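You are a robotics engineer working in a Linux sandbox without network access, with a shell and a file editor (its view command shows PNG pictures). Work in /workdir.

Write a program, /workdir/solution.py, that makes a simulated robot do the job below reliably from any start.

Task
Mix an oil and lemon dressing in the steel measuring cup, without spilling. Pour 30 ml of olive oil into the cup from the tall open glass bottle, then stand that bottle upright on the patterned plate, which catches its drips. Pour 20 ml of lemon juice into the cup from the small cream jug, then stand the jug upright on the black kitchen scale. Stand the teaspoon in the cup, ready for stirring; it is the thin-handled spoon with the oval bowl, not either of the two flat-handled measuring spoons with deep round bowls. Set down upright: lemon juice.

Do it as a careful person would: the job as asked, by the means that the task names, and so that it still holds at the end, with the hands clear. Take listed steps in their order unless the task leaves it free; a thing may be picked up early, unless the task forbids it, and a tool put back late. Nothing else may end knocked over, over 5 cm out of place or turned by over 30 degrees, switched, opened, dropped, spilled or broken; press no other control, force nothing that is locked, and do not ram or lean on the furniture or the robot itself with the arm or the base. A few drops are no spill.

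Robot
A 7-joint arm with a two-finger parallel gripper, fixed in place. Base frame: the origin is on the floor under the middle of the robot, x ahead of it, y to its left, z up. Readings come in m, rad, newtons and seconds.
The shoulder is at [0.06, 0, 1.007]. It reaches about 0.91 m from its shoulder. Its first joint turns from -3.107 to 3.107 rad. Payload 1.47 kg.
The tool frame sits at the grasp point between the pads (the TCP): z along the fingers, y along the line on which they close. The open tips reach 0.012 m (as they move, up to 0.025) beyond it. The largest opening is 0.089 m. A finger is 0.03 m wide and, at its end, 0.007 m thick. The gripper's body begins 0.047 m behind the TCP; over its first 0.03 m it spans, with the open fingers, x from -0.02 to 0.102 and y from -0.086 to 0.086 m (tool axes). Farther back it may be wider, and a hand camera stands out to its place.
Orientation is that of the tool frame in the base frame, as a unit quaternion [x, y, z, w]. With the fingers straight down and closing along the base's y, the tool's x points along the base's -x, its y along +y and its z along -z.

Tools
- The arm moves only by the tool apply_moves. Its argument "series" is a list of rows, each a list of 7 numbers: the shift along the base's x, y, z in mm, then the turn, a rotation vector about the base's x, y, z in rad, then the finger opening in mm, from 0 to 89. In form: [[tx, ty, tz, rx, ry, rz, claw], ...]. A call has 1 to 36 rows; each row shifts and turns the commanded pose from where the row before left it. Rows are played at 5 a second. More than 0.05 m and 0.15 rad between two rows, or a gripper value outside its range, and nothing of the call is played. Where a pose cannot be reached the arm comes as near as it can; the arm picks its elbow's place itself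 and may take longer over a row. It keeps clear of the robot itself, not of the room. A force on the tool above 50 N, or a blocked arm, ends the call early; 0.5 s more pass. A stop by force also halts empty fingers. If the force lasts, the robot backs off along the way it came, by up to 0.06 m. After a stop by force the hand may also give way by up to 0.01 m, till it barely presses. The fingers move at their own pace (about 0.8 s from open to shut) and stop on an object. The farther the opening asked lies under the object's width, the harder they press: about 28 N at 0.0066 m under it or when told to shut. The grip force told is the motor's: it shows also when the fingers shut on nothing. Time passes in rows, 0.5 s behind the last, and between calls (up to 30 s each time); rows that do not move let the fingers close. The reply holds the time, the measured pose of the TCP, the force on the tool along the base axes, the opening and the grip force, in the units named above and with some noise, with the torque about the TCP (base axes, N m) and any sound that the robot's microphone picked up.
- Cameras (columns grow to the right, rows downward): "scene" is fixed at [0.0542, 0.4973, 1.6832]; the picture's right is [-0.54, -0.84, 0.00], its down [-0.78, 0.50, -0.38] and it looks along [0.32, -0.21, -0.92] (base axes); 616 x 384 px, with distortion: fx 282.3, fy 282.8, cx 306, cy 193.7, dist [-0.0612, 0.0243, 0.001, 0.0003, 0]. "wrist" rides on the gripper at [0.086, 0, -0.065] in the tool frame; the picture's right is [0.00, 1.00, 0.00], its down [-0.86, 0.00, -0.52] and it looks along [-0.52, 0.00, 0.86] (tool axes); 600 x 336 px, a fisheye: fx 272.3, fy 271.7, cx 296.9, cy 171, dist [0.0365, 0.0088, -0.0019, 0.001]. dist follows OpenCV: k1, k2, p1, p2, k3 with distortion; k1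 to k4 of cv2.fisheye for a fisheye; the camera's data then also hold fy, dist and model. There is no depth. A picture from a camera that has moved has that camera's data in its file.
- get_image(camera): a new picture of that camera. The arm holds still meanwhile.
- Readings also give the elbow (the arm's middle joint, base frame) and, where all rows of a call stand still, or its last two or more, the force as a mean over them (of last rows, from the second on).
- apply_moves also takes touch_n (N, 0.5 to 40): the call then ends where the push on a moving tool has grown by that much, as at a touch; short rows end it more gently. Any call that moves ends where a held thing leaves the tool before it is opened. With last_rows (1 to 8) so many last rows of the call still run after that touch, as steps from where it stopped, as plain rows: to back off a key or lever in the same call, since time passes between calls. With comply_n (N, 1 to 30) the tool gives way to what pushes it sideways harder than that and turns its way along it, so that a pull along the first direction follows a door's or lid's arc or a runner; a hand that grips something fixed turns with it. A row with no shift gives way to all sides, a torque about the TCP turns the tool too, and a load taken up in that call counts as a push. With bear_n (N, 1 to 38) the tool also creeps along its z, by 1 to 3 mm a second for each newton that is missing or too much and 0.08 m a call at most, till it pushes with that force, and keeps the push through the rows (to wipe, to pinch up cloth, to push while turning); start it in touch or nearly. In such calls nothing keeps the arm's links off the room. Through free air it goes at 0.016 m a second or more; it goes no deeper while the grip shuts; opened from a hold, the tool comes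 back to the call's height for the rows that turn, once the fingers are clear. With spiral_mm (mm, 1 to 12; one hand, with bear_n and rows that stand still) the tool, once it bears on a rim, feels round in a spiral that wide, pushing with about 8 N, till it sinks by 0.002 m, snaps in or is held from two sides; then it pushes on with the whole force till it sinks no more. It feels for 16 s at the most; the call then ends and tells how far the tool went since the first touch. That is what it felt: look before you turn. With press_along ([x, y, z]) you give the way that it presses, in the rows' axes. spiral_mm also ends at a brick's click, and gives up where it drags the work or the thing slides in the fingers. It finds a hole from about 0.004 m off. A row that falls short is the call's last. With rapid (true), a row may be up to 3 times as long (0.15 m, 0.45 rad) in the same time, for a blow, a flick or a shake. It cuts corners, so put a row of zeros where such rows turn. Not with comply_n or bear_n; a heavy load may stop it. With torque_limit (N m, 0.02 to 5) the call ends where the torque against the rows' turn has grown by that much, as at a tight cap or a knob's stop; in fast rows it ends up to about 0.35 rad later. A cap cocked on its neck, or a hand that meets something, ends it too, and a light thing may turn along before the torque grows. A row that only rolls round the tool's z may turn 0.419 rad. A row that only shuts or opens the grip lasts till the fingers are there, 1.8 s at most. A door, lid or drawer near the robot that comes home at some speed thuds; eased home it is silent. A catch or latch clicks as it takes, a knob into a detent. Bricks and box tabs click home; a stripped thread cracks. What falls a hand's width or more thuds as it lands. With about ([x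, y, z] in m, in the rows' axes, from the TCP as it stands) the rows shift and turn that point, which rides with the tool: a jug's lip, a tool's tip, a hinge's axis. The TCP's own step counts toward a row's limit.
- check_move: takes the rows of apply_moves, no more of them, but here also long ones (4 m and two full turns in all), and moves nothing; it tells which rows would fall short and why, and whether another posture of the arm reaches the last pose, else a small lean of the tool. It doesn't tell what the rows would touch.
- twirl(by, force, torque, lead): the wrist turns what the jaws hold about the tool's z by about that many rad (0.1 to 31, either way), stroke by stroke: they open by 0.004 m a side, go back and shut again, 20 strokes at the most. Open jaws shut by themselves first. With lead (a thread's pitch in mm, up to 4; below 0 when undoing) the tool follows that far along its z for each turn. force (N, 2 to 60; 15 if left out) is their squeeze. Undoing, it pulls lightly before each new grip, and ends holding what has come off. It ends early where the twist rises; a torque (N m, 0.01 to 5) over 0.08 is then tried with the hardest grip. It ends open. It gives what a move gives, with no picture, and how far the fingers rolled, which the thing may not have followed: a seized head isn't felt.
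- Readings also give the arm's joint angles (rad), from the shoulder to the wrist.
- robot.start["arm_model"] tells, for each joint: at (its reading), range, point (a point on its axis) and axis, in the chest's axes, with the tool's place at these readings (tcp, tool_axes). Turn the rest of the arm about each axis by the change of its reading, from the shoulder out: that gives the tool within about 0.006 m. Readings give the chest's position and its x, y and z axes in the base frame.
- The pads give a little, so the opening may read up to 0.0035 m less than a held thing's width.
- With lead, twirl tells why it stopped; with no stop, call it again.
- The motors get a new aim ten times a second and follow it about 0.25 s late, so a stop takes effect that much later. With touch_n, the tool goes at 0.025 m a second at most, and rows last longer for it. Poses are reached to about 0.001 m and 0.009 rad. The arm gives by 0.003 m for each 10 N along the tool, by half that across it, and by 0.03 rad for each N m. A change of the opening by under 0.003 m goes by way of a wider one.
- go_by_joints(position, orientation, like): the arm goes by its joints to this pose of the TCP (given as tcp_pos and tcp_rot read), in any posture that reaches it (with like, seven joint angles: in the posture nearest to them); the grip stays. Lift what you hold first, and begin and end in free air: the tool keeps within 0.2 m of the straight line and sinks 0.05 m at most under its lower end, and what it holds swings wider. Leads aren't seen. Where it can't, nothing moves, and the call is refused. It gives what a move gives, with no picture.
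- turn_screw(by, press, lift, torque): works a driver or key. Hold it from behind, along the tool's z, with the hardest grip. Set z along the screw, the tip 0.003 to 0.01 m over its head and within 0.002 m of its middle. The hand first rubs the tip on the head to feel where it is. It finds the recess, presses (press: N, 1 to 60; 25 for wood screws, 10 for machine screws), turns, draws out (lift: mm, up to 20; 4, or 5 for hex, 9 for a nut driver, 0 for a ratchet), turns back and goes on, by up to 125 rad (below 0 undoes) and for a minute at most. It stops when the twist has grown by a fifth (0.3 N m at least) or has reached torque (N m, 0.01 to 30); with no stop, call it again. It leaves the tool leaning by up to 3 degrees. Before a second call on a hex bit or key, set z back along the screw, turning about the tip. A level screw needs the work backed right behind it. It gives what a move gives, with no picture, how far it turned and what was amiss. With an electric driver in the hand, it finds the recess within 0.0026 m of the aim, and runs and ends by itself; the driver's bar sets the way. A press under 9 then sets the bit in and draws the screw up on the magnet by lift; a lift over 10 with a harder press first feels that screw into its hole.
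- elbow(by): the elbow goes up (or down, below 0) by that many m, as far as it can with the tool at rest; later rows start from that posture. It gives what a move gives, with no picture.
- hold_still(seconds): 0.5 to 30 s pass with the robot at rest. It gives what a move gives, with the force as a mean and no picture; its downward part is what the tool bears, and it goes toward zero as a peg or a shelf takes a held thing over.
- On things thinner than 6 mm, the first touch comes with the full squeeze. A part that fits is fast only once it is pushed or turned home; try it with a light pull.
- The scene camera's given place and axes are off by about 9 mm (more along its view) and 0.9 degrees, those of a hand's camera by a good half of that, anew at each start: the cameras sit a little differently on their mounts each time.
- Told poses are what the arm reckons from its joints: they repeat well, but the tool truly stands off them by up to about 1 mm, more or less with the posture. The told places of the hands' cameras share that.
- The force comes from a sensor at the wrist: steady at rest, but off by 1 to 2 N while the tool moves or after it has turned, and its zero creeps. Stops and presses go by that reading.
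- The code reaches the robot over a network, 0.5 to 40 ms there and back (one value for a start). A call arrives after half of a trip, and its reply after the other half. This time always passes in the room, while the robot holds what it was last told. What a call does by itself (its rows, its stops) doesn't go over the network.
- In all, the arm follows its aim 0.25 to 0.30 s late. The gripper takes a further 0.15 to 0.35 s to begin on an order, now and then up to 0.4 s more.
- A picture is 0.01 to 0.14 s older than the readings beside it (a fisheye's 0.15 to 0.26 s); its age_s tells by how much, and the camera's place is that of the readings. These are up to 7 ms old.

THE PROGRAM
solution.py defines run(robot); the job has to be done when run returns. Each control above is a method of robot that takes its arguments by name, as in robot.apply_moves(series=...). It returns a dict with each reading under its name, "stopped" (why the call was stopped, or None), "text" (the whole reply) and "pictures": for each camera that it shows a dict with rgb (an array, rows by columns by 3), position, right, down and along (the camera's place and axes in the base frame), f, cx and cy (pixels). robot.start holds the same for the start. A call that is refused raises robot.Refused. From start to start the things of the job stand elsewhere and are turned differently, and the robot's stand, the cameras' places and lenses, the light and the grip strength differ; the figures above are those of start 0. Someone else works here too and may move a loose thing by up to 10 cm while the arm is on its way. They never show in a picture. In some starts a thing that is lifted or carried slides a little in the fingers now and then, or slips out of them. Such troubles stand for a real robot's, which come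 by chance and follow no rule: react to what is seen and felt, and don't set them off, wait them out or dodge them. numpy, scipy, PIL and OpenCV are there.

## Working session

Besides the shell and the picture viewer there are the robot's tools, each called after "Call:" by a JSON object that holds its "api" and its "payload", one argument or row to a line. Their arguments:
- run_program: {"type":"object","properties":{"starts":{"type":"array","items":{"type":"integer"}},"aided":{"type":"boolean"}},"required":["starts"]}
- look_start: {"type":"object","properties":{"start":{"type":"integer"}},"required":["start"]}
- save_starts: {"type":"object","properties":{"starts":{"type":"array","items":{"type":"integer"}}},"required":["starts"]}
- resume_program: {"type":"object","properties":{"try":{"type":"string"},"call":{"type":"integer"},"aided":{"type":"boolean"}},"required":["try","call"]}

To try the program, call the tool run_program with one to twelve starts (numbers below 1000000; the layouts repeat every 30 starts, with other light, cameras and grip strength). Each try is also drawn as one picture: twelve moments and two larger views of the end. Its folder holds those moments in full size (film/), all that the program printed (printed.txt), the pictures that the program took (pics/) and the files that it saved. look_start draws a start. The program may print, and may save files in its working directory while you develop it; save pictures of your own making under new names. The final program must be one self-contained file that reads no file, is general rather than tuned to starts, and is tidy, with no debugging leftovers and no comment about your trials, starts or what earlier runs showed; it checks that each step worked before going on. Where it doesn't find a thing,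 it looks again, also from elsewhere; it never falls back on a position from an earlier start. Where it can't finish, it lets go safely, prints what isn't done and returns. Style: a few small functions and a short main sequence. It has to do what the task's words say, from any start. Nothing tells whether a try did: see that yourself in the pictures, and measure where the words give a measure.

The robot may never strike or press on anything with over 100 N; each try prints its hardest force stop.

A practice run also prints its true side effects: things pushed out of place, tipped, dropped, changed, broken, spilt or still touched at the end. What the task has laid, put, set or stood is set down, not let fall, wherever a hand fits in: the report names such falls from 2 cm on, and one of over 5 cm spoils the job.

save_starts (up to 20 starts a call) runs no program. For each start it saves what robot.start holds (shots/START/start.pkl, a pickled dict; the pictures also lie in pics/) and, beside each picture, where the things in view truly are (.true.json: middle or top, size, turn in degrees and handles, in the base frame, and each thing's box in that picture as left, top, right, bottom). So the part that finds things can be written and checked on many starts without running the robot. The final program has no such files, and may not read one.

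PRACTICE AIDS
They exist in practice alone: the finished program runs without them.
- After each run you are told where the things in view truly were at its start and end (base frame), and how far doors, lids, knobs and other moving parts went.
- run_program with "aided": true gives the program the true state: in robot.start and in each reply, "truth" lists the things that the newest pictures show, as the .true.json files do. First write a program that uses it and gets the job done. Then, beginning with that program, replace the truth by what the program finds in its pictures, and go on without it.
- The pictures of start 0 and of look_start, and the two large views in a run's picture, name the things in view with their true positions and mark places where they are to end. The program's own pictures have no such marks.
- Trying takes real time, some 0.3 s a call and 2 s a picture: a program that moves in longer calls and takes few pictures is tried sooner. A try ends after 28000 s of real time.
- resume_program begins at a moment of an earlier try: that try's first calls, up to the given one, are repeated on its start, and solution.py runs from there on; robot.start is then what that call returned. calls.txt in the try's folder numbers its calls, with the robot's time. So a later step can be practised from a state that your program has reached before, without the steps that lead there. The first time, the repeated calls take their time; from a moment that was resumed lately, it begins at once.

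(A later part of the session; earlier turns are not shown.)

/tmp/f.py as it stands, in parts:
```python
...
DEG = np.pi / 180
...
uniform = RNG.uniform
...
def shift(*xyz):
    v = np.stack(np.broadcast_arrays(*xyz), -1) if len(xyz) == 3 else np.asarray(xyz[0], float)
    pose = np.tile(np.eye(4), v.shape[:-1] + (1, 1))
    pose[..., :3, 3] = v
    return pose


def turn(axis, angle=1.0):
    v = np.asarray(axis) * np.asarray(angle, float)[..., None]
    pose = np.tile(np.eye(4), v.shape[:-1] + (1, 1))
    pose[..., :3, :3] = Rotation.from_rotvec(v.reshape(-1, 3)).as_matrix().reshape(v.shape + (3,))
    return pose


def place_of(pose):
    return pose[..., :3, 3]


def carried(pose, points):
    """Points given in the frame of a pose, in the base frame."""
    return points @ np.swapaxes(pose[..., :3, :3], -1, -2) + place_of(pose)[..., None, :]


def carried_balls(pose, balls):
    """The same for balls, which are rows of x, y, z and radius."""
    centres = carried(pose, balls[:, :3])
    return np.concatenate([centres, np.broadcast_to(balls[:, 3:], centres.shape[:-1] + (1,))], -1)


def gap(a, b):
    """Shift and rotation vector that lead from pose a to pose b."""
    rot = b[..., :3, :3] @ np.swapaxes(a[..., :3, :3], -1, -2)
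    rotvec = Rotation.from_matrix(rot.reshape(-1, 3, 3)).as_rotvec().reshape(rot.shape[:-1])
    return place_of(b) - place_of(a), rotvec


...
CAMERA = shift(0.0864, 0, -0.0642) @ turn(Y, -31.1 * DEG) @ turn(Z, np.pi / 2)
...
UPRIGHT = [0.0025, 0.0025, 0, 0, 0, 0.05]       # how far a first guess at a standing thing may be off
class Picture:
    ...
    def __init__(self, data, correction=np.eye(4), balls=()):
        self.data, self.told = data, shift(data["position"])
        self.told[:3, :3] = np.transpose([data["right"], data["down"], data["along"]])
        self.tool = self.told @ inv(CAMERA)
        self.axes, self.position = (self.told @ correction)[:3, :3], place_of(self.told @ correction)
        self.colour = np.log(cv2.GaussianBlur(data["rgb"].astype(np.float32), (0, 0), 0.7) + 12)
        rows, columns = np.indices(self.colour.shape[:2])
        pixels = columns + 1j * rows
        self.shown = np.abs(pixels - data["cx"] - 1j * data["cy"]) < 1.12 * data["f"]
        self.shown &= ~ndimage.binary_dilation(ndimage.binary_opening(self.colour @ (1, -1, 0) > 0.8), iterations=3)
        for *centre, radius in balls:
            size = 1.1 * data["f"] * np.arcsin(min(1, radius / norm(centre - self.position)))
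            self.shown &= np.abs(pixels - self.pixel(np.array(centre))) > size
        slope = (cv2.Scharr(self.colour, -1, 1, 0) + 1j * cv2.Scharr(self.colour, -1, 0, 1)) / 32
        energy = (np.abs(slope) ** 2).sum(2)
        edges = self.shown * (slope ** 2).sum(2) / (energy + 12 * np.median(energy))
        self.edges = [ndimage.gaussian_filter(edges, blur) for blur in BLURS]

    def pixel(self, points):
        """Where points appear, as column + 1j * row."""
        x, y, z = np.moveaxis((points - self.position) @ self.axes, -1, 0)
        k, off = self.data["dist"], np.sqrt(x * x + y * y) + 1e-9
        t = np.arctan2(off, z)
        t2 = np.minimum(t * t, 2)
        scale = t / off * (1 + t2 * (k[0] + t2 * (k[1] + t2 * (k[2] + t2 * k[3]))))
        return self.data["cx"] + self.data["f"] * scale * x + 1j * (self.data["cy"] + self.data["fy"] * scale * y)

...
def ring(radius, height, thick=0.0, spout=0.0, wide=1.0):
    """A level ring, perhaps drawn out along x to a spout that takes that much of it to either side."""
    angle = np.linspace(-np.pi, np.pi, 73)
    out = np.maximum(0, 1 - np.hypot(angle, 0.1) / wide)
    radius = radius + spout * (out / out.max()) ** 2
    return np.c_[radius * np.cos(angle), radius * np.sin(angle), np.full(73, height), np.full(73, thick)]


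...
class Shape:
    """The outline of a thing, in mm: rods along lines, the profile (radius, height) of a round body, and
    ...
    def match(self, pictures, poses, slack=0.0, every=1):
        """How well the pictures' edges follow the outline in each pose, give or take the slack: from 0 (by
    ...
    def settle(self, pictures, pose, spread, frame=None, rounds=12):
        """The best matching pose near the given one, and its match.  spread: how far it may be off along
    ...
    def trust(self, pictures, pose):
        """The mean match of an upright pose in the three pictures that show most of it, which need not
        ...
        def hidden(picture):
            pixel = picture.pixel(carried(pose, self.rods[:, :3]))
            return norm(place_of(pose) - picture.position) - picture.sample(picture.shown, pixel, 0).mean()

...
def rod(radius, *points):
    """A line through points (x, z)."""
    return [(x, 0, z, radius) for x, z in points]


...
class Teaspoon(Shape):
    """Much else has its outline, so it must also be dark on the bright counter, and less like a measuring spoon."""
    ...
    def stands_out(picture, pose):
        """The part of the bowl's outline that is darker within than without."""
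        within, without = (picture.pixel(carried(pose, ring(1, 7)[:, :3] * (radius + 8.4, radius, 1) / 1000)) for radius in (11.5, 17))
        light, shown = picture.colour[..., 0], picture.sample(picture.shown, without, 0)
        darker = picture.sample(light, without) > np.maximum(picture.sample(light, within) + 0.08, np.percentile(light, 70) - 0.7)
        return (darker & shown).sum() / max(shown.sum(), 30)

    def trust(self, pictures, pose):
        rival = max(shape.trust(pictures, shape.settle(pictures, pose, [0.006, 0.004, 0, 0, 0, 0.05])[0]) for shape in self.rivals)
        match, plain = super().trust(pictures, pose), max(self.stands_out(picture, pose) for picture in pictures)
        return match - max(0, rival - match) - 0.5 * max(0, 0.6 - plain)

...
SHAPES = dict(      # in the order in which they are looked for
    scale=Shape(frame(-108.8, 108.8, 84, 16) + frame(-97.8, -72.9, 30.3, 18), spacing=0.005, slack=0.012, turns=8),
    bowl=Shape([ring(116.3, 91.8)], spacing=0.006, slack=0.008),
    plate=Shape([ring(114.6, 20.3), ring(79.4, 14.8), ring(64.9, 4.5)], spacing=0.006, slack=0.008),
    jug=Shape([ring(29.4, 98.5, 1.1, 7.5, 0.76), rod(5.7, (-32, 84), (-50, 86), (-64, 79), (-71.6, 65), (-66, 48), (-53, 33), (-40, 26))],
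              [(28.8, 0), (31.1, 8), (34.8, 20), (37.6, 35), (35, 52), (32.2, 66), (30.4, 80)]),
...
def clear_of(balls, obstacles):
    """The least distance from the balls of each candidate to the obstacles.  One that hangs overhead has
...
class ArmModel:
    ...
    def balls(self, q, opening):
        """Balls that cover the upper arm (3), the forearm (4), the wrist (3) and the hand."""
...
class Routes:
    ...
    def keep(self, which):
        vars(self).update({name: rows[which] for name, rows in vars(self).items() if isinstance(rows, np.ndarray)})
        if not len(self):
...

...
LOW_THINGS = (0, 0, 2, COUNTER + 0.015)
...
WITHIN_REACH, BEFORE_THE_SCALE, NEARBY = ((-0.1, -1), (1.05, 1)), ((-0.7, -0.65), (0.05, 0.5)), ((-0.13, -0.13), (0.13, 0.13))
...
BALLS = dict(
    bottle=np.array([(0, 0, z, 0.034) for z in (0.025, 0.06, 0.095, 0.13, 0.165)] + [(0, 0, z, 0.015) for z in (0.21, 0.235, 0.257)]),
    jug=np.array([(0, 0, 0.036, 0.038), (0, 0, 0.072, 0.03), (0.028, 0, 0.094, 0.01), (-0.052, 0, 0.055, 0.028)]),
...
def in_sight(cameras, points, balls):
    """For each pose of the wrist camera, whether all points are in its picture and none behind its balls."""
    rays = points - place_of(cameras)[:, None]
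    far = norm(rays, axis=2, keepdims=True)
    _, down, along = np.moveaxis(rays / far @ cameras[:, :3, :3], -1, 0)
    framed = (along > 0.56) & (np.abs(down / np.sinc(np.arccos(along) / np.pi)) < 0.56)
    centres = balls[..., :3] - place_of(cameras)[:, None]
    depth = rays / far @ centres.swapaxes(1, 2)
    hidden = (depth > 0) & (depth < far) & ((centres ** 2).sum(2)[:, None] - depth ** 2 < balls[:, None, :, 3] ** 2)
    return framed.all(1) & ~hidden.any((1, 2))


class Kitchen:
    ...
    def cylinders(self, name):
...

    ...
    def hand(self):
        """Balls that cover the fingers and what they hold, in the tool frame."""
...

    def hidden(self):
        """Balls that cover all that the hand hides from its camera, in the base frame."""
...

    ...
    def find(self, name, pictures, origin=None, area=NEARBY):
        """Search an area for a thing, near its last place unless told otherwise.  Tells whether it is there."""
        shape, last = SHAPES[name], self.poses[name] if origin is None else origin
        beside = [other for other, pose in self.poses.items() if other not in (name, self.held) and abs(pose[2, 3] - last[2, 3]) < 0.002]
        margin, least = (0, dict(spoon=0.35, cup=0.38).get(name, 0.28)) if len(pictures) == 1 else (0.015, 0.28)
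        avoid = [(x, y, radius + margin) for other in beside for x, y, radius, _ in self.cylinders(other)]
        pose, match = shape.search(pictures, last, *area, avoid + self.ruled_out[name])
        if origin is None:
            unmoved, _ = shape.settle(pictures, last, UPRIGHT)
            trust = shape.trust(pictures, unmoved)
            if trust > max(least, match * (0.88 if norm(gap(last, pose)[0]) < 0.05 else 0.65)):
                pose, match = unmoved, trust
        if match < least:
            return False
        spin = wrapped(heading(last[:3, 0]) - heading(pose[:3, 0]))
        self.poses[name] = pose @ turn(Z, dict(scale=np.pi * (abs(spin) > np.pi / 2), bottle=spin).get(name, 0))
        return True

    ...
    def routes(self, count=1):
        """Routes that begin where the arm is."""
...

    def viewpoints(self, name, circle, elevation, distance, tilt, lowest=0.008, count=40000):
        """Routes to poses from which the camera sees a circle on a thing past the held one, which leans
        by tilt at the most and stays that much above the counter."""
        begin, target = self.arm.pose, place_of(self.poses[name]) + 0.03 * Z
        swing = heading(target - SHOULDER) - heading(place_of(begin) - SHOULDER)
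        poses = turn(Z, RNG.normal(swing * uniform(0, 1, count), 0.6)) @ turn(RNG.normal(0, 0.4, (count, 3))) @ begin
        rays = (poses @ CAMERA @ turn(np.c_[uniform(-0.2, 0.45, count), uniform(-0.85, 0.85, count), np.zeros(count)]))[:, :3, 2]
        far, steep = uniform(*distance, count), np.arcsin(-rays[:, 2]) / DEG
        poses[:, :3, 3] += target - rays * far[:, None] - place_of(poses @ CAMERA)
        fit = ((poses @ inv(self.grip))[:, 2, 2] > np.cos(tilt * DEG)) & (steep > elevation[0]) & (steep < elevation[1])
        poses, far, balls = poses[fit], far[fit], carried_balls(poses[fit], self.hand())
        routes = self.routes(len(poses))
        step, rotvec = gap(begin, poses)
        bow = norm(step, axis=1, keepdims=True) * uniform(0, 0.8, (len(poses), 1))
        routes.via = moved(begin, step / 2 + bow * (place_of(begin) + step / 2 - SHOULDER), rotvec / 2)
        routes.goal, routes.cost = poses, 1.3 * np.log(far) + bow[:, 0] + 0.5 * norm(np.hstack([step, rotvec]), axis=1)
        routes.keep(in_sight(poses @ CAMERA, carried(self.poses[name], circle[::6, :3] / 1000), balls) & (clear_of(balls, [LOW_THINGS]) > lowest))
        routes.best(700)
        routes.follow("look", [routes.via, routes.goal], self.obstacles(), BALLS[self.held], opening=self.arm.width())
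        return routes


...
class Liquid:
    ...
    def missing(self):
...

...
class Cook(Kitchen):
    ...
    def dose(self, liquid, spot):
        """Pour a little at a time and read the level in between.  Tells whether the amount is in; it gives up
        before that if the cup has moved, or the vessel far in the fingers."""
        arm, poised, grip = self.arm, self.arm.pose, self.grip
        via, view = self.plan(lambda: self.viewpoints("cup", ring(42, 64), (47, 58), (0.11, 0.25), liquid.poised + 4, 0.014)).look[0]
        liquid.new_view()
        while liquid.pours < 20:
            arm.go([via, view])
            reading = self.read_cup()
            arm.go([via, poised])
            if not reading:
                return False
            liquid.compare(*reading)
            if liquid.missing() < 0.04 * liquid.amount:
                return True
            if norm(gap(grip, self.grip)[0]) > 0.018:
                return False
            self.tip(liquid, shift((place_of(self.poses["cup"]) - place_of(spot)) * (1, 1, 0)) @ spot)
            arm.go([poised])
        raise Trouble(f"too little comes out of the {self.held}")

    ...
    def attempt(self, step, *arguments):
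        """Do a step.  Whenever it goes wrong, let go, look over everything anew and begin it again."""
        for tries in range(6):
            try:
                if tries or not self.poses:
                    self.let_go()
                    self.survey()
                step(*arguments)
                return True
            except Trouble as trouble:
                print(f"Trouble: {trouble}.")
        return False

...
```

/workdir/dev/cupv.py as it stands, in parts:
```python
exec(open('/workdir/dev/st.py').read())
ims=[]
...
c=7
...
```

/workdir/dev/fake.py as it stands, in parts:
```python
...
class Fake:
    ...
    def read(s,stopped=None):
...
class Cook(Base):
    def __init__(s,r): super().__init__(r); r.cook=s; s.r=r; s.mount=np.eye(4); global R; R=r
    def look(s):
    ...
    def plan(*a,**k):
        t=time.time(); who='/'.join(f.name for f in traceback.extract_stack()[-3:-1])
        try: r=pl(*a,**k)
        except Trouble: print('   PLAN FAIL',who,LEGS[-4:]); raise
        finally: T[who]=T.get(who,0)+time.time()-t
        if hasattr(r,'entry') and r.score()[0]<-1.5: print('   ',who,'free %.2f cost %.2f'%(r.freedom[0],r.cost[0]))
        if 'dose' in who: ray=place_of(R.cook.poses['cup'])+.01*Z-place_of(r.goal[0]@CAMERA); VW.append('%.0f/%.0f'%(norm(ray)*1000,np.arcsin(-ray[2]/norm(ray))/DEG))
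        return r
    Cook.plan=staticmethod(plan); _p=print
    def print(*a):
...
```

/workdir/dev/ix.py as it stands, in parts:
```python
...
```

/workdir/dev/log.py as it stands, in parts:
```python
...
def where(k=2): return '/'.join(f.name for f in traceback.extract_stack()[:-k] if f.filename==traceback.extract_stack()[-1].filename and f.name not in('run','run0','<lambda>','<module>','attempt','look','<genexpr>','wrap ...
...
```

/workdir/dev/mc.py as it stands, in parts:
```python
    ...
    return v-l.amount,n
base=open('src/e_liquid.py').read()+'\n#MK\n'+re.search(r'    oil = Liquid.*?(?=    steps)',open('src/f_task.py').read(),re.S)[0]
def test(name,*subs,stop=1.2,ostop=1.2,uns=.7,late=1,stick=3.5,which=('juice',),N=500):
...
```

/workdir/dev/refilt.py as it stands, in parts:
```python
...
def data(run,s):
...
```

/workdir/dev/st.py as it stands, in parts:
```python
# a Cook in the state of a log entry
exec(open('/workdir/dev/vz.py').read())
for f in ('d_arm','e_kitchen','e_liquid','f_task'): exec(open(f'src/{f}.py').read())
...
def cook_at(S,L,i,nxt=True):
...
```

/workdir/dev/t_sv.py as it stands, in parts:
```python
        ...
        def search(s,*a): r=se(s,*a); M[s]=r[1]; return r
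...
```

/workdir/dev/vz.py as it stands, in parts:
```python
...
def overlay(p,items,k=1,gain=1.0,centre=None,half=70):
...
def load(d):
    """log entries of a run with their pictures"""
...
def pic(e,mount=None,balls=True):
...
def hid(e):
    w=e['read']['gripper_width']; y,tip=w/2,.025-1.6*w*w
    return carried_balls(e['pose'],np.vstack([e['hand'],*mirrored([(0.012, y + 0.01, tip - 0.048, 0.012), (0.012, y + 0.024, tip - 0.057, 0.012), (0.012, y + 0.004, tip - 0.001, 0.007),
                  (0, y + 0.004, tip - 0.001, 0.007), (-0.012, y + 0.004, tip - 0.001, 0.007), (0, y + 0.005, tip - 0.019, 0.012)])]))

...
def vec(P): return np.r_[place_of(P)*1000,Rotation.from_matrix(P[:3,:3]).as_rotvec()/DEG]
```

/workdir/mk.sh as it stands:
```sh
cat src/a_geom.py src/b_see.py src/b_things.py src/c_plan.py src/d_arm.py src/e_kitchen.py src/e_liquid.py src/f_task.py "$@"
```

View /workdir/v/s.png

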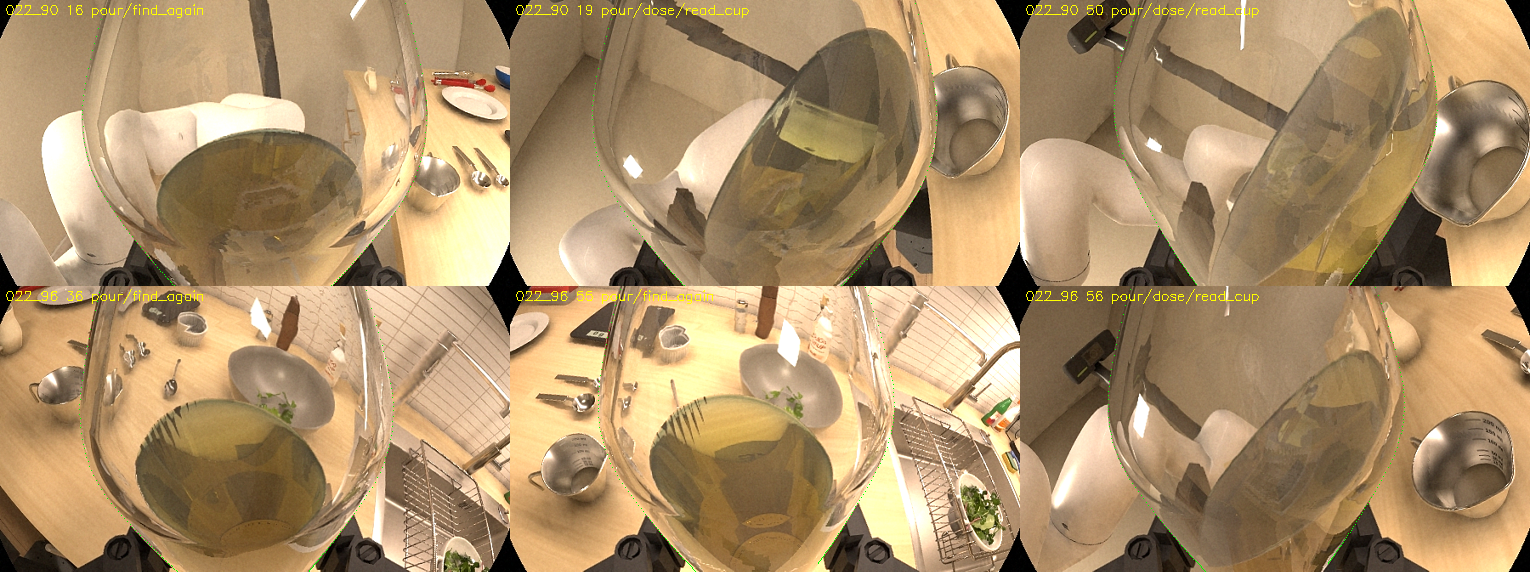

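```bash
cd /workdir && cat > /tmp/ed.py <<'EOF'
def sub(f,a,b,n=1):
    s=open(f).read(); assert s.count(a)==n,(f,a,s.count(a)); open(f,'w').write(s.replace(a,b))
sub('src/b_see.py','''        pixels = columns + 1j * rows
        self.shown = np.abs(pixels - data["cx"] - 1j * data["cy"]) < 1.12 * data["f"]
        self.shown &= ~ndimage.binary_dilation(ndimage.binary_opening(self.colour @ (1, -1, 0) > 0.8), iterations=3)
        for *centre, radius in balls:
            size = 1.1 * data["f"] * np.arcsin(min(1, radius / norm(centre - self.position)))
            self.shown &= np.abs(pixels - self.pixel(np.array(centre))) > size
''','''        off, angles = (columns - data["cx"]) / data["f"] + 1j * (rows - data["cy"]) / data["fy"], np.linspace(0, 1.4, 100)
        angle, way = np.interp(np.abs(off), self.bent(angles), angles), np.angle(off)
        rays = np.dstack([np.sin(angle) * np.cos(way), np.sin(angle) * np.sin(way), np.cos(angle)]) @ self.axes.T
        self.shown = (np.abs(off) < 1.12) & ~ndimage.binary_dilation(ndimage.binary_opening(self.colour @ (1, -1, 0) > 0.8), iterations=3)
        for *centre, radius in balls:
            ray = centre - self.position
            self.shown &= rays @ ray < np.sqrt(max(0, ray @ ray - (radius + 0.001) ** 2))
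''')
sub('src/b_see.py','''    def pixel(self, points):''','''    def bent(self, angle):
        """How far from the picture's middle, in focal lengths, the lens puts a ray at an angle to its axis."""
        k, t2 = self.data["dist"], np.minimum(angle * angle, 2)
        return angle * (1 + t2 * (k[0] + t2 * (k[1] + t2 * (k[2] + t2 * k[3]))))

    def pixel(self, points):''')
sub('src/b_see.py','''        k, off = self.data["dist"], np.sqrt(x * x + y * y) + 1e-9
        t = np.arctan2(off, z)
        t2 = np.minimum(t * t, 2)
        scale = t / off * (1 + t2 * (k[0] + t2 * (k[1] + t2 * (k[2] + t2 * k[3]))))
''','''        off = np.sqrt(x * x + y * y) + 1e-9
        scale = self.bent(np.arctan2(off, z)) / off
''')
sub('src/e_kitchen.py','''[(0, 0, z, 0.034) for z in (0.025, 0.06, 0.095, 0.13, 0.165)]''','''[(0, 0, z, 0.0325) for z in np.linspace(0.024, 0.165, 8)]''')
sub('src/e_kitchen.py','''        begin, target = self.arm.pose, place_of(self.poses[name]) + 0.03 * Z
''','''        begin, camera, target = self.arm.pose, CAMERA @ self.mount, place_of(self.poses[name]) + 0.03 * Z
''')
sub('src/e_kitchen.py','rays = (poses @ CAMERA @ turn(','rays = (poses @ camera @ turn(')
sub('src/e_kitchen.py','place_of(poses @ CAMERA)\n','place_of(poses @ camera)\n')
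sub('src/e_kitchen.py','in_sight(poses @ CAMERA,','in_sight(poses @ camera,')
sub('src/e_kitchen.py','(along > 0.56)','(along > 0.545)')
sub('dev/vz.py',"e['hand'],*mirrored","hand_of(e),*mirrored")
s=open('dev/vz.py').read()
s+='''
def hand_of(e):
    h=e['hand']
    if e['held']=='bottle': h=np.vstack([h[:12],carried_balls(inv(e['grip']),np.array([(0,0,z,.0325) for z in np.linspace(.024,.165,8)])),h[-3:]])
    return h
'''
open('dev/vz.py','w').write(s)
sub('dev/fake.py',"s.mount=np.eye(4)","s.mount=shift(eval(os.environ.get('MOUNT','(0,0,0)')))")
EOF
python3 /tmp/ed.py
sh mk.sh dev/fake.py > /tmp/f.py; (MOUNT='(0,0,.017)' SLIDE=.15 OMP_NUM_THREADS=1 python3 /tmp/f.py 0 6 16 3 > /tmp/f1.txt 2>&1 &)
python3 dev/cupv.py cup 022_90:16,17,18,20,21,22 022_96:14,15,16,34,35,36,54,55; cp v/s.png v/s1.png
cat > /tmp/a.py <<'EOF'
exec(open('/workdir/dev/st.py').read())
L=load('022_start97'); P=L[30]['poses']['spoon']; ims=[]
for i in list(range(27))+[73,74]:
    e=L[i]; p=pic(e,L[30]['mount']); px=p.pixel(place_of(P))
    if 0<px.real<600 and 0<px.imag<336:
        pose,m=SHAPES['spoon'].settle([p],P,UPRIGHT); so=Teaspoon.stands_out(p,pose)
        p.data=dict(p.data,rgb=np.where(p.shown[...,None],p.data['rgb'],p.data['rgb']*np.array([.5,.5,1])))
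        im=overlay(p,[],2,1.0,place_of(P@shift(-.04,0,0)),55); cv2.putText(im,'%d m%.2f so%.2f'%(i,m,so),(3,14),0,.45,(0,255,255),1); ims.append(im)
c=7
while len(ims)%c: ims.append(ims[0]*0)
cv2.imwrite('v/s.png',np.vstack([np.hstack(ims[k:k+c]) for k in range(0,len(ims),c)]))
EOF
python3 /tmp/a.py
```

```text
(no output)
```

View /workdir/v/s1.png

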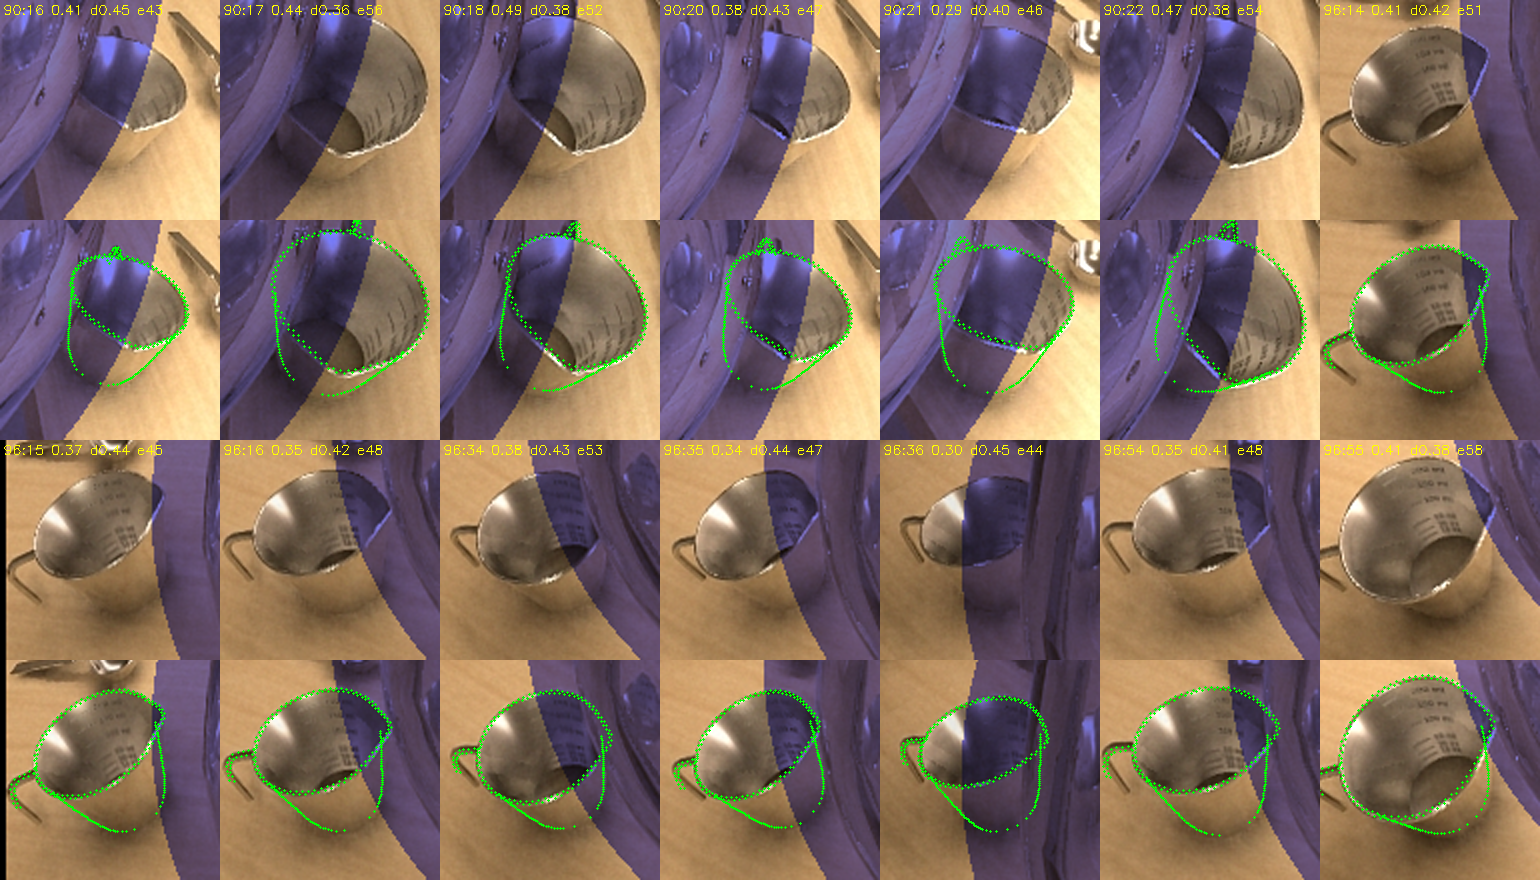

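View /workdir/v/s.png

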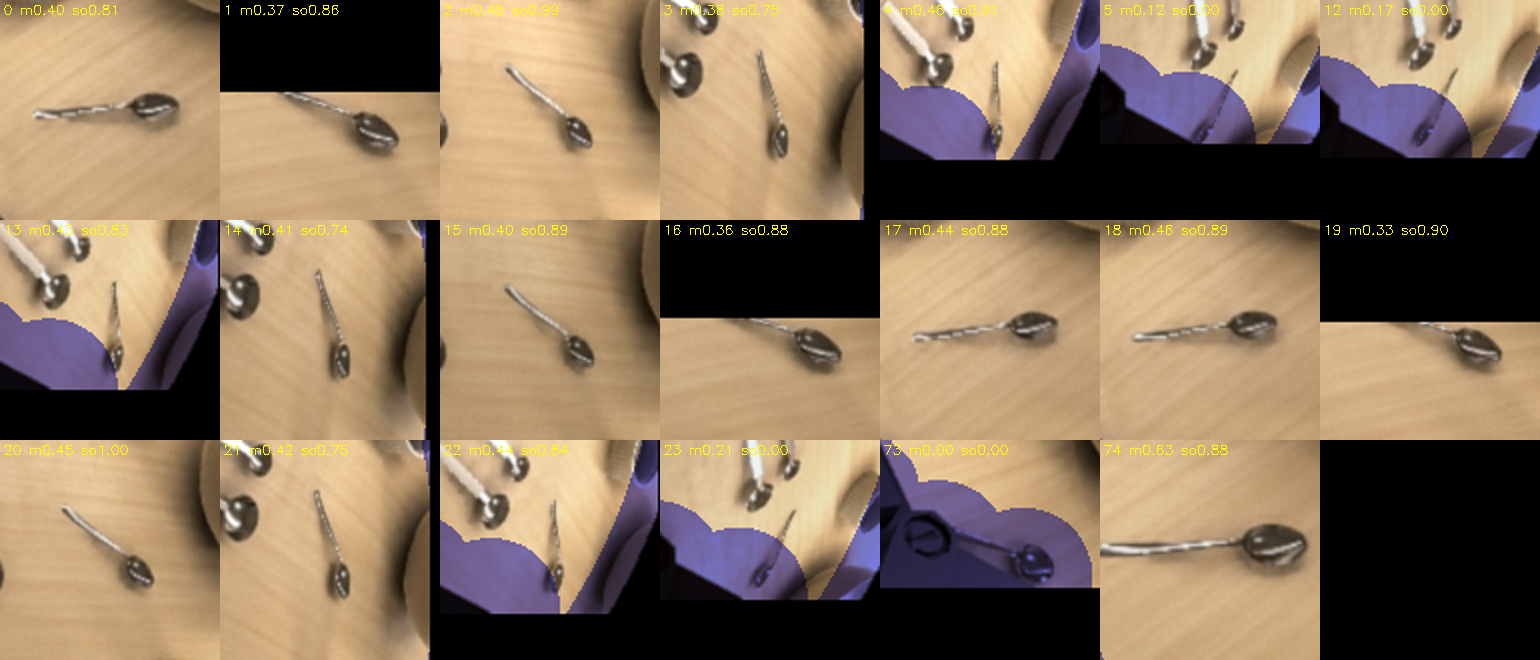

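```bash
cd /workdir && cat /tmp/f1.txt | cut -c1-200; cat dev/t_sv.py; cat > /tmp/a.py <<'EOF'
exec(open('/workdir/dev/st.py').read())
A=SHAPES['cup']; B=Shape([ring(42.4, 64.4, 0.75, 5.6, 0.6), rod(1.15, (-43, 60), (-58, 59.4), (-65.4, 54), (-71, 35))])
for d in sorted(glob.glob('runs/02[12]_start*'))[::-1]:
    L=load(d[5:]); out=[]; n=0
    for i,e in enumerate(L[:-1]):
        if e['tag'].endswith(('pour/find_again','spoon/find_again')) and (e['held']!='bottle' or n<2):
            n+=e['held']=='bottle'
            p=pic(e); P=L[i+1]['poses']['cup']; pose,m=A.settle([p],P,UPRIGHT); c=cook_at(d.split('start')[1],L,i,False)
            av=[x[:3] for o in c.poses if o not in('cup',e['held']) for x in c.cylinders(o)]
            fp,f=A.search([p],P,*NEARBY,av+[(*place_of(P)[:2],.07)])
            out.append('%s %.2f/%.2f|%.2f/%.2f'%(e['held'][0],m,f,B.settle([p],pose,UPRIGHT)[1],B.settle([p],fp,UPRIGHT)[1])); e.pop('rgb')
    print(d[5:],*out,flush=True)
EOF
(OMP_NUM_THREADS=1 timeout 170 python3 /tmp/a.py > /tmp/a.txt 2>&1 &)
cat > /tmp/b.py <<'EOF'
exec(open('/workdir/dev/st.py').read())
L=load('022_start97'); P=L[30]['poses']['spoon']; T=SHAPES['spoon']; W=L[30]['poses']
ps=[pic(e,L[30]['mount']) for e in L[:9]]
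pose,m=T.settle(ps,P,UPRIGHT); print('joint',m,'trust',T.trust(ps,pose),Shape.trust(T,ps,pose), place_of(inv(W['scale'])@pose))
o=W['scale']; low,high=BEFORE_THE_SCALE; slack=.004
x, y, spin = np.mgrid[low[0]:high[0]:slack, low[1]:high[1]:slack, :1].reshape(3, -1)
poses = o @ shift(x, y, 0) @ turn(Z, (spin + uniform(0, 1, len(x))) * np.pi)
m=T.core.match(ps,poses,slack,5); k=np.argsort(-m); poses=poses[k]; m=m[k]
cells=(place_of(poses)/.008).round(); u=np.sort(np.unique(cells,axis=0,return_index=True)[1]); d=norm(place_of(poses[u])-place_of(pose),axis=1)
print('core rank',np.flatnonzero(d<.008)[:3],m[u][d<.008][:3],m[u][[0,50,150,300]])
EOF
OMP_NUM_THREADS=1 python3 /tmp/b.py
```

```text
# redo the first survey of runs: python3 dev/t_sv.py RUN_startS...
exec(open('/workdir/dev/st.py').read())
fi=Kitchen.find; M={}
for cls in (Shape,Teaspoon):
    def mk(se,cls=cls):
        def search(s,*a): r=se(s,*a); M[s]=r[1]; return r
        cls.search=search
    mk(cls.search)
for d in sys.argv[1:]:
    S=int(d.split('start')[1]); L=load(d); c=cook_at(S,L,0); c.poses={}; t=time.time(); V=[(rgb(e),hid(e)) for e in L[:9]]
    c.mount=mounting([Picture(e) for e,_ in V]); T=layout(S%30)
    try: c.identify(V,True)
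    except Trouble as e: print(e)
    ref=lambda n:T.get(n,L[9]['poses'].get(n) if n!='spoon' else None)
    print(d,' '.join('%s %.2f/%s'%(n,M[SHAPES[n]],'%.0f'%(1000*norm(gap(ref(n),P)[0][:2])) if ref(n) is not None else '?') for n,P in c.poses.items()),'%.0fs'%(time.time()-t),flush=True)
joint 0.39638635721817805 trust 0.26131191080645155 0.4086719826249104 [-0.2768 -0.3013  0.    ]
core rank [2 5 7] [0.3141 0.3077 0.3002] [0.3495 0.2183 0.1652 0.1346]
```

```bash
cd /workdir && sleep 100; cat /tmp/f1.txt | cut -c1-200; cat /tmp/a.txt
```

```text
   PLAN FAIL pour/find_again [('pour', 234), ('unpoise', 128), ('to_rest', 1500), ('leave', 232)]
   PLAN FAIL pour/find_again [('pour', 234), ('unpoise', 128), ('to_rest', 1500), ('leave', 232)]
attempt/pour/find_again/plan/plan Trouble: the arm has no clear way.
   RESURVEY
   PLAN FAIL pour/find_again [('pour', 200), ('unpoise', 97), ('to_rest', 1500), ('leave', 205)]
   PLAN FAIL pour/find_again [('pour', 200), ('unpoise', 97), ('to_rest', 1500), ('leave', 205)]
attempt/pour/find_again/plan/plan Trouble: the arm has no clear way.
   RESURVEY
   PLAN FAIL pour/find_again [('pour', 247), ('unpoise', 140), ('to_rest', 1500), ('leave', 231)]
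   PLAN FAIL pour/find_again [('pour', 247), ('unpoise', 140), ('to_rest', 1500), ('leave', 231)]
attempt/pour/find_again/plan/plan Trouble: the arm has no clear way.
   RESURVEY
   PLAN FAIL pour/find_again [('pour', 189), ('unpoise', 99), ('to_rest', 1500), ('leave', 306)]
   PLAN FAIL pour/find_again [('pour', 189), ('unpoise', 99), ('to_rest', 1500), ('leave', 306)]
attempt/pour/find_again/plan/plan Trouble: the arm has no clear way.
   RESURVEY
   PLAN FAIL pour/find_again [('pour', 227), ('unpoise', 113), ('to_rest', 1500), ('leave', 250)]
   PLAN FAIL pour/find_again [('pour', 227), ('unpoise', 113), ('to_rest', 1500), ('leave', 250)]
attempt/pour/find_again/plan/plan Trouble: the arm has no clear way.
   RESURVEY
   PLAN FAIL pour/find_again [('to_rest', 1500), ('leave', 361), ('look', 1), ('look', 2)]
   PLAN FAIL pour/find_again [('look', 1), ('look', 2), ('look', 1), ('look', 1)]
attempt/pour/find_again/plan/plan Trouble: the arm has no clear way.
Not done: pour the oil; stand the bottle on the plate; pour the lemon juice; stand the jug on the scale; stand the teaspoon in the cup.
END 0 robot 303 s, 180 calls, 96 pics, cpu 52 0.0 0.0 0 0
022_start99 b 0.48/0.30|0.55/0.44 j 0.65/0.26|0.67/0.25 s 0.52/0.28|0.68/0.28
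022_start98 b 0.59/0.36|0.69/0.25 j 0.52/0.43|0.55/0.26 s 0.69/0.27|0.73/0.23
022_start97 b 0.53/0.38|0.57/0.21 j 0.51/0.19|0.66/0.23 s 0.66/0.33|0.64/0.19
022_start96 b 0.41/0.18|0.48/0.24 b 0.36/0.26|0.42/0.19 j 0.47/0.20|0.61/0.26 s 0.52/0.23|0.59/0.27
022_start93 b 0.47/0.23|0.55/0.25 j 0.60/0.32|0.60/0.22 s 0.65/0.23|0.64/0.16
022_start90 b 0.53/0.32|0.59/0.24 b 0.41/0.33|0.42/0.22 j 0.54/0.21|0.63/0.30 s 0.65/0.19|0.72/0.15
022_start86 b 0.54/0.17|0.57/0.20 j 0.58/0.21|0.65/0.24 s 0.60/0.26|0.71/0.20
022_start83 b 0.36/0.20|0.45/0.15 b 0.37/0.16|0.50/0.11 j 0.50/0.18|0.63/0.08 s 0.60/0.21|0.61/0.39
022_start78 b 0.47/0.23|0.58/0.40 j 0.61/0.24|0.69/0.31 s 0.67/0.36|0.68/0.19
022_start76 b 0.43/0.17|0.54/0.13 j 0.54/0.20|0.71/0.25 s 0.48/0.22|0.55/0.21
022_start74 b 0.46/0.25|0.53/0.06 j 0.59/0.24|0.61/0.20 s 0.64/0.27|0.71/0.22
022_start71 b 0.37/0.40|0.51/0.27 j 0.58/0.29|0.62/0.26 s 0.52/0.23|0.67/0.31
021_start65 b 0.40/0.25|0.60/0.14 j 0.56/0.19|0.56/0.23 s 0.66/0.29|0.72/0.19
021_start64 b 0.50/0.27|0.57/0.21 j 0.49/0.25|0.56/0.33 s 0.71/0.43|0.71/0.28
021_start62 b 0.48/0.17|0.55/0.20 j 0.53/0.23|0.68/0.18 s 0.59/0.21|0.64/0.16
021_start61 b 0.44/0.16|0.49/0.20 j 0.44/0.16|0.59/0.14 s 0.58/0.21|0.63/0.27
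021_start59 b 0.49/0.20|0.59/0.15 j 0.54/0.24|0.59/0.30 s 0.60/0.29|0.69/0.41
021_start57 b 0.42/0.27|0.51/0.28 j 0.52/0.25|0.61/0.26 s 0.57/0.26|0.66/0.33
021_start52 b 0.56/0.27|0.61/0.23 j 0.51/0.24|0.52/0.17 s 0.59/0.36|0.67/0.28
021_start47 b 0.53/0.41|0.55/0.31 j 0.53/0.24|0.70/0.17 s 0.59/0.31|0.72/0.23
021_start45 b 0.43/0.24|0.60/0.41 j 0.52/0.22|0.62/0.28 s 0.62/0.27|0.64/0.15
021_start43 b 0.39/0.18|0.54/0.22 b 0.42/0.22|0.55/0.21 j 0.61/0.21|0.67/0.18
021_start42 b 0.40/0.20|0.54/0.07 j 0.51/0.22|0.64/0.27 s 0.62/0.24|0.65/0.13
021_start40 b 0.43/0.18|0.57/0.24 j 0.62/0.20|0.57/0.21 s 0.67/0.33|0.64/0.15
```

```bash
cd /workdir && pkill -f /tmp/f.py; cat > /tmp/ed.py <<'EOF'
def sub(f,a,b,n=1):
    s=open(f).read(); assert s.count(a)==n,(f,a,s.count(a)); open(f,'w').write(s.replace(a,b))
K='src/e_kitchen.py'
sub(K,'''whether all points are in its picture and none behind its balls."""''','''the part of the points that is in its picture and not behind its balls."""''')
sub(K,'return framed.all(1) & ~hidden.any((1, 2))','return (framed & ~hidden.any(2)).mean(1)')
sub(K,'''        routes.goal, routes.cost = poses, 1.3 * np.log(far) + bow[:, 0] + 0.5 * norm(np.hstack([step, rotvec]), axis=1)
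        routes.keep(in_sight(poses @ camera, carried(self.poses[name], circle[::6, :3] / 1000), balls) & (clear_of(balls, [LOW_THINGS]) > lowest))
''','''        seen = in_sight(poses @ camera, carried(self.poses[name], circle[::5, :3] / 1000), balls)
        routes.goal, routes.cost = poses, 1.3 * np.log(far) + 5 * (1 - seen) + bow[:, 0] + 0.5 * norm(np.hstack([step, rotvec]), axis=1)
        routes.keep((seen > 0.6) & (clear_of(balls, [LOW_THINGS]) > lowest))
''')
sub(K,'''        margin, least = (0, dict(spoon=0.35, cup=0.38).get(name, 0.28)) if len(pictures) == 1 else (0.015, 0.28)
''','''        margin, least = (0, dict(spoon=0.35, cup=0.42)) if len(pictures) == 1 else (0.015, dict(spoon=0.15))
''')
sub(K,'''        if origin is None:
            unmoved, _ = shape.settle(pictures, last, UPRIGHT)
            trust = shape.trust(pictures, unmoved)
            if trust > max(least, match * (0.88 if norm(gap(last, pose)[0]) < 0.05 else 0.65)):
                pose, match = unmoved, trust
        if match < least:
            return False
''','''        unmoved = shape.settle(pictures, last, UPRIGHT)[0] if origin is None else None
        if origin is None and shape.trust(pictures, unmoved) > max(0.28, match * (0.88 if norm(gap(last, pose)[0]) < 0.05 else 0.65)):
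            pose = unmoved
        elif match < least.get(name, 0.28):
            return False
''')
sub('dev/fake.py',"VW.append('%.0f/%.0f'%(norm(ray)*1000,np.arcsin(-ray[2]/norm(ray))/DEG))","VW.append('%.0f/%.0f'%(norm(ray)*1000,np.arcsin(-ray[2]/norm(ray))/DEG))\n        if hasattr(r,'goal') and R.cook.held=='bottle' and 'set_down' not in who: c=R.cook; VW.append('s%.2f'%in_sight(r.goal@CAMERA@c.mount,carried(c.poses['cup'],ring(42,64)[:,:3]/1000),carried_balls(r.goal,c.hand()))[0])")
EOF
python3 /tmp/ed.py; sh mk.sh dev/fake.py > /tmp/f.py; (MOUNT='(0,0,.017)' SLIDE=.15 OMP_NUM_THREADS=1 python3 /tmp/f.py 0 6 16 3 > /tmp/f1.txt 2>&1 &)
grep -n -B3 -A2 -i "refus\|no way" runs/022_start90/calls.txt runs/022_start97/calls.txt | cut -c1-330 | head -30; python3 dev/ix.py 3 0.85 022_71:70,71,72,82,83,84
```

```text
(no output)
```

View /workdir/v/s.png

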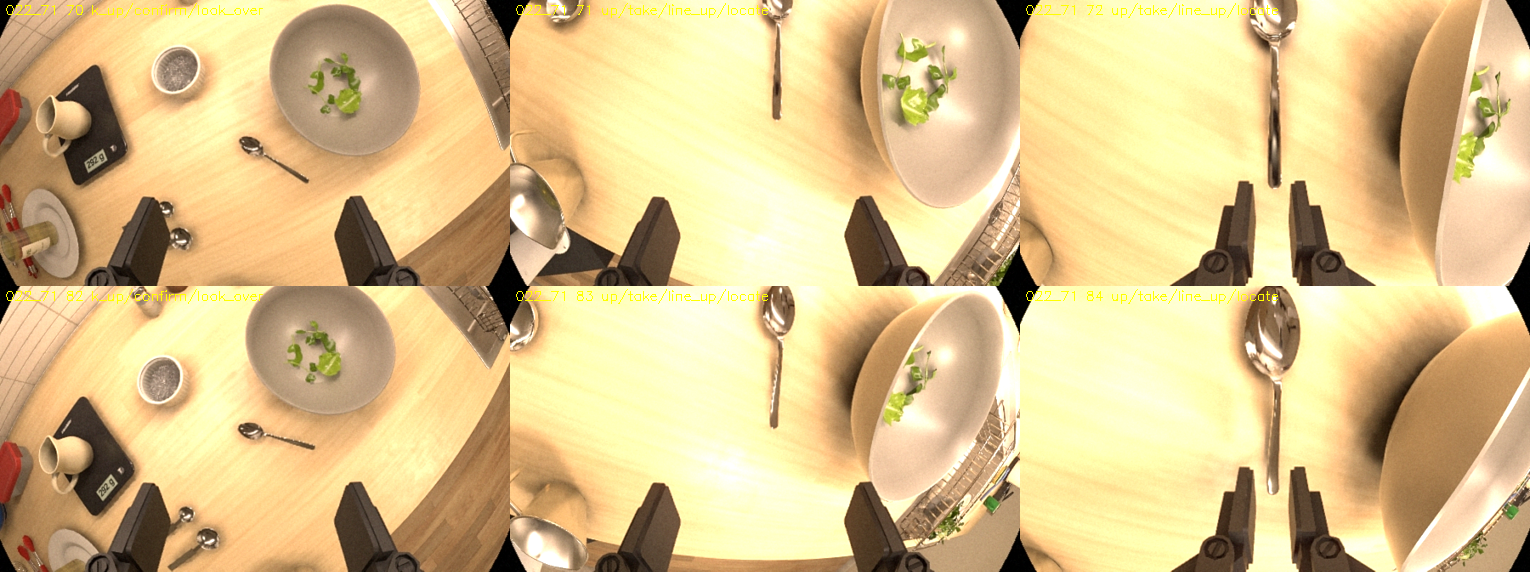

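```bash
cd /workdir && head -3 runs/022_start71/calls.txt | cut -c1-250; awk '{ if ($0 ~ /5(2[89]|3[0-9]|4[0-2])\.[0-9]+ s/) print }' runs/022_start71/calls.txt | cut -c1-250 | head -12;  grep -n " 2\(4[5-9]\|5[0-3]\)\.[0-9]* s" runs/022_start90/calls.txt | cut -c1-350; cat /tmp/f1.txt | cut -c1-200
```

```text
1 1.2 s apply_moves
2 2.6 s go_by_joints
3 4.0 s go_by_joints
248 530.4 s apply_moves
249 533.0 s apply_moves
250 533.8 s apply_moves
251 535.6 s apply_moves
252 536.7 s apply_moves
253 540.1 s apply_moves
254 542.0 s apply_moves
96:96 250.8 s go_by_joints
97:97 251.9 s apply_moves
98:98 253.0 s go_by_joints
99:99 253.4 s get_image
```

```bash
cd /workdir && cat > /tmp/ed.py <<'EOF'
def sub(f,a,b,n=1):
    s=open(f).read(); assert s.count(a)==n,(f,a,s.count(a)); open(f,'w').write(s.replace(a,b))
sub('src/f_task.py','liquid.missing() < 0.04 * liquid.amount:','liquid.missing() < 0.8:')
sub('src/f_task.py','for tries in range(6):','for tries in range(8):')
EOF
python3 /tmp/ed.py
MOUNT='(.008,0,.009)' SLIDE=.15 OMP_NUM_THREADS=1 python3 /tmp/f.py 18 8 15 2>&1 | cut -c1-200;  cat /tmp/f1.txt | cut -c1-200
cat > /tmp/a.py <<'EOF'
exec(open('/workdir/dev/st.py').read())
L=load('022_start71')
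for i in (73,85): print(vec(L[i]['poses']['spoon']), vec(L[i]['grip']), L[i]['read']['gripper_width'])
EOF
python3 /tmp/a.py
```

```text
    release bottle pivot 5 lean 2
END 18 robot 277 s, 142 calls, 54 pics, cpu 45 30.0 20.7 4 4 s1.00 190/57 s1.00 231/60
    release bottle pivot 4 lean 0
    pick_up/take free 0.27 cost 2.31
    release jug pivot 7 lean 0
END 8 robot 288 s, 143 calls, 56 pics, cpu 47 29.7 21.5 5 3 s1.00 264/60 s0.95 216/58 218/56
attempt/pour/go Trouble: the arm stopped: fell short.
    release jug pivot 6 lean 4
   RESURVEY
    release jug pivot 4 lean 0
END 15 robot 346 s, 171 calls, 72 pics, cpu 54 30.3 20.9 4 4 s1.00 234/59 s1.00 215/60 235/55
{'pick_up/take': 12.4, 'take/line_up': 9.1, 'pour/find_again': 9.1, 'attempt/pour': 8.0, 'pour/dose': 0.8, 'set_down/find_again': 3.7, 'set_down/put': 2.4, 'let_go/put': 1.0, 'stand_spoon/find_again':
   PLAN FAIL pour/dose [('unpoise', 51), ('to_rest', 1500), ('leave', 232), ('look', 1)]
    release bottle pivot 6 lean 0
END 0 robot 308 s, 142 calls, 55 pics, cpu 44 29.2 20.8 4 4 s0.73 s1.00 251/61 s0.66 223/60
   PLAN FAIL pour/dose [('pour', 194), ('unpoise', 139), ('to_rest', 1500), ('leave', 301)]
    pour/find_again free 0.56 cost 2.67
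   PLAN FAIL pour/dose [('pour', 216), ('unpoise', 155), ('to_rest', 1500), ('leave', 318)]
    pour/find_again free 0.20 cost 2.10
   PLAN FAIL pour/dose [('unpoise', 166), ('to_rest', 1500), ('leave', 296), ('look', 1)]
   PLAN FAIL pour/dose [('unpoise', 166), ('to_rest', 1500), ('leave', 277), ('look', 1)]
attempt/pour Trouble: the cup and the bottle do not keep their places.
   RESURVEY
   PLAN FAIL pour/find_again [('pour', 247), ('unpoise', 168), ('to_rest', 1500), ('leave', 507)]
   PLAN FAIL pour/find_again [('pour', 247), ('unpoise', 168), ('to_rest', 1500), ('leave', 507)]
attempt/pour/find_again/plan/plan Trouble: the arm has no clear way.
   RESURVEY
   PLAN FAIL pour/dose [('unpoise', 186), ('to_rest', 1500), ('leave', 265), ('look', 1)]
    release jug pivot 3 lean 0
END 6 robot 491 s, 224 calls, 93 pics, cpu 85 29.0 19.9 5 4 s0.86 s0.77 s1.00 s0.86 s1.00 s1.00 265/55 s0.74 205/57
   PLAN FAIL pick_up/take [('before', 18), ('before', 24), ('grasp', 2), ('before', 14)]
   TURN
   PLAN FAIL take/line_up [('lift', 1), ('before', 1), ('grasp', 1), ('lift', 1)]
attempt/pour/pick_up/take/line_up/plan/plan Trouble: the arm has no clear way.
   RESURVEY
END 16 robot 353 s, 185 calls, 73 pics, cpu 51 30.1 19.5 6 3 s1.00 251/52 s0.60 218/59
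[633.4947 221.9157 900.       0.       0.      74.2163] [-106.1047    3.0759   30.4663  170.8931    1.6034   24.879 ] 0.0885
[635.4686 220.6472 900.       0.       0.      75.5806] [-73.9908   7.4777  28.8697 162.5958  -0.0229  -0.1499] 0.0027
```

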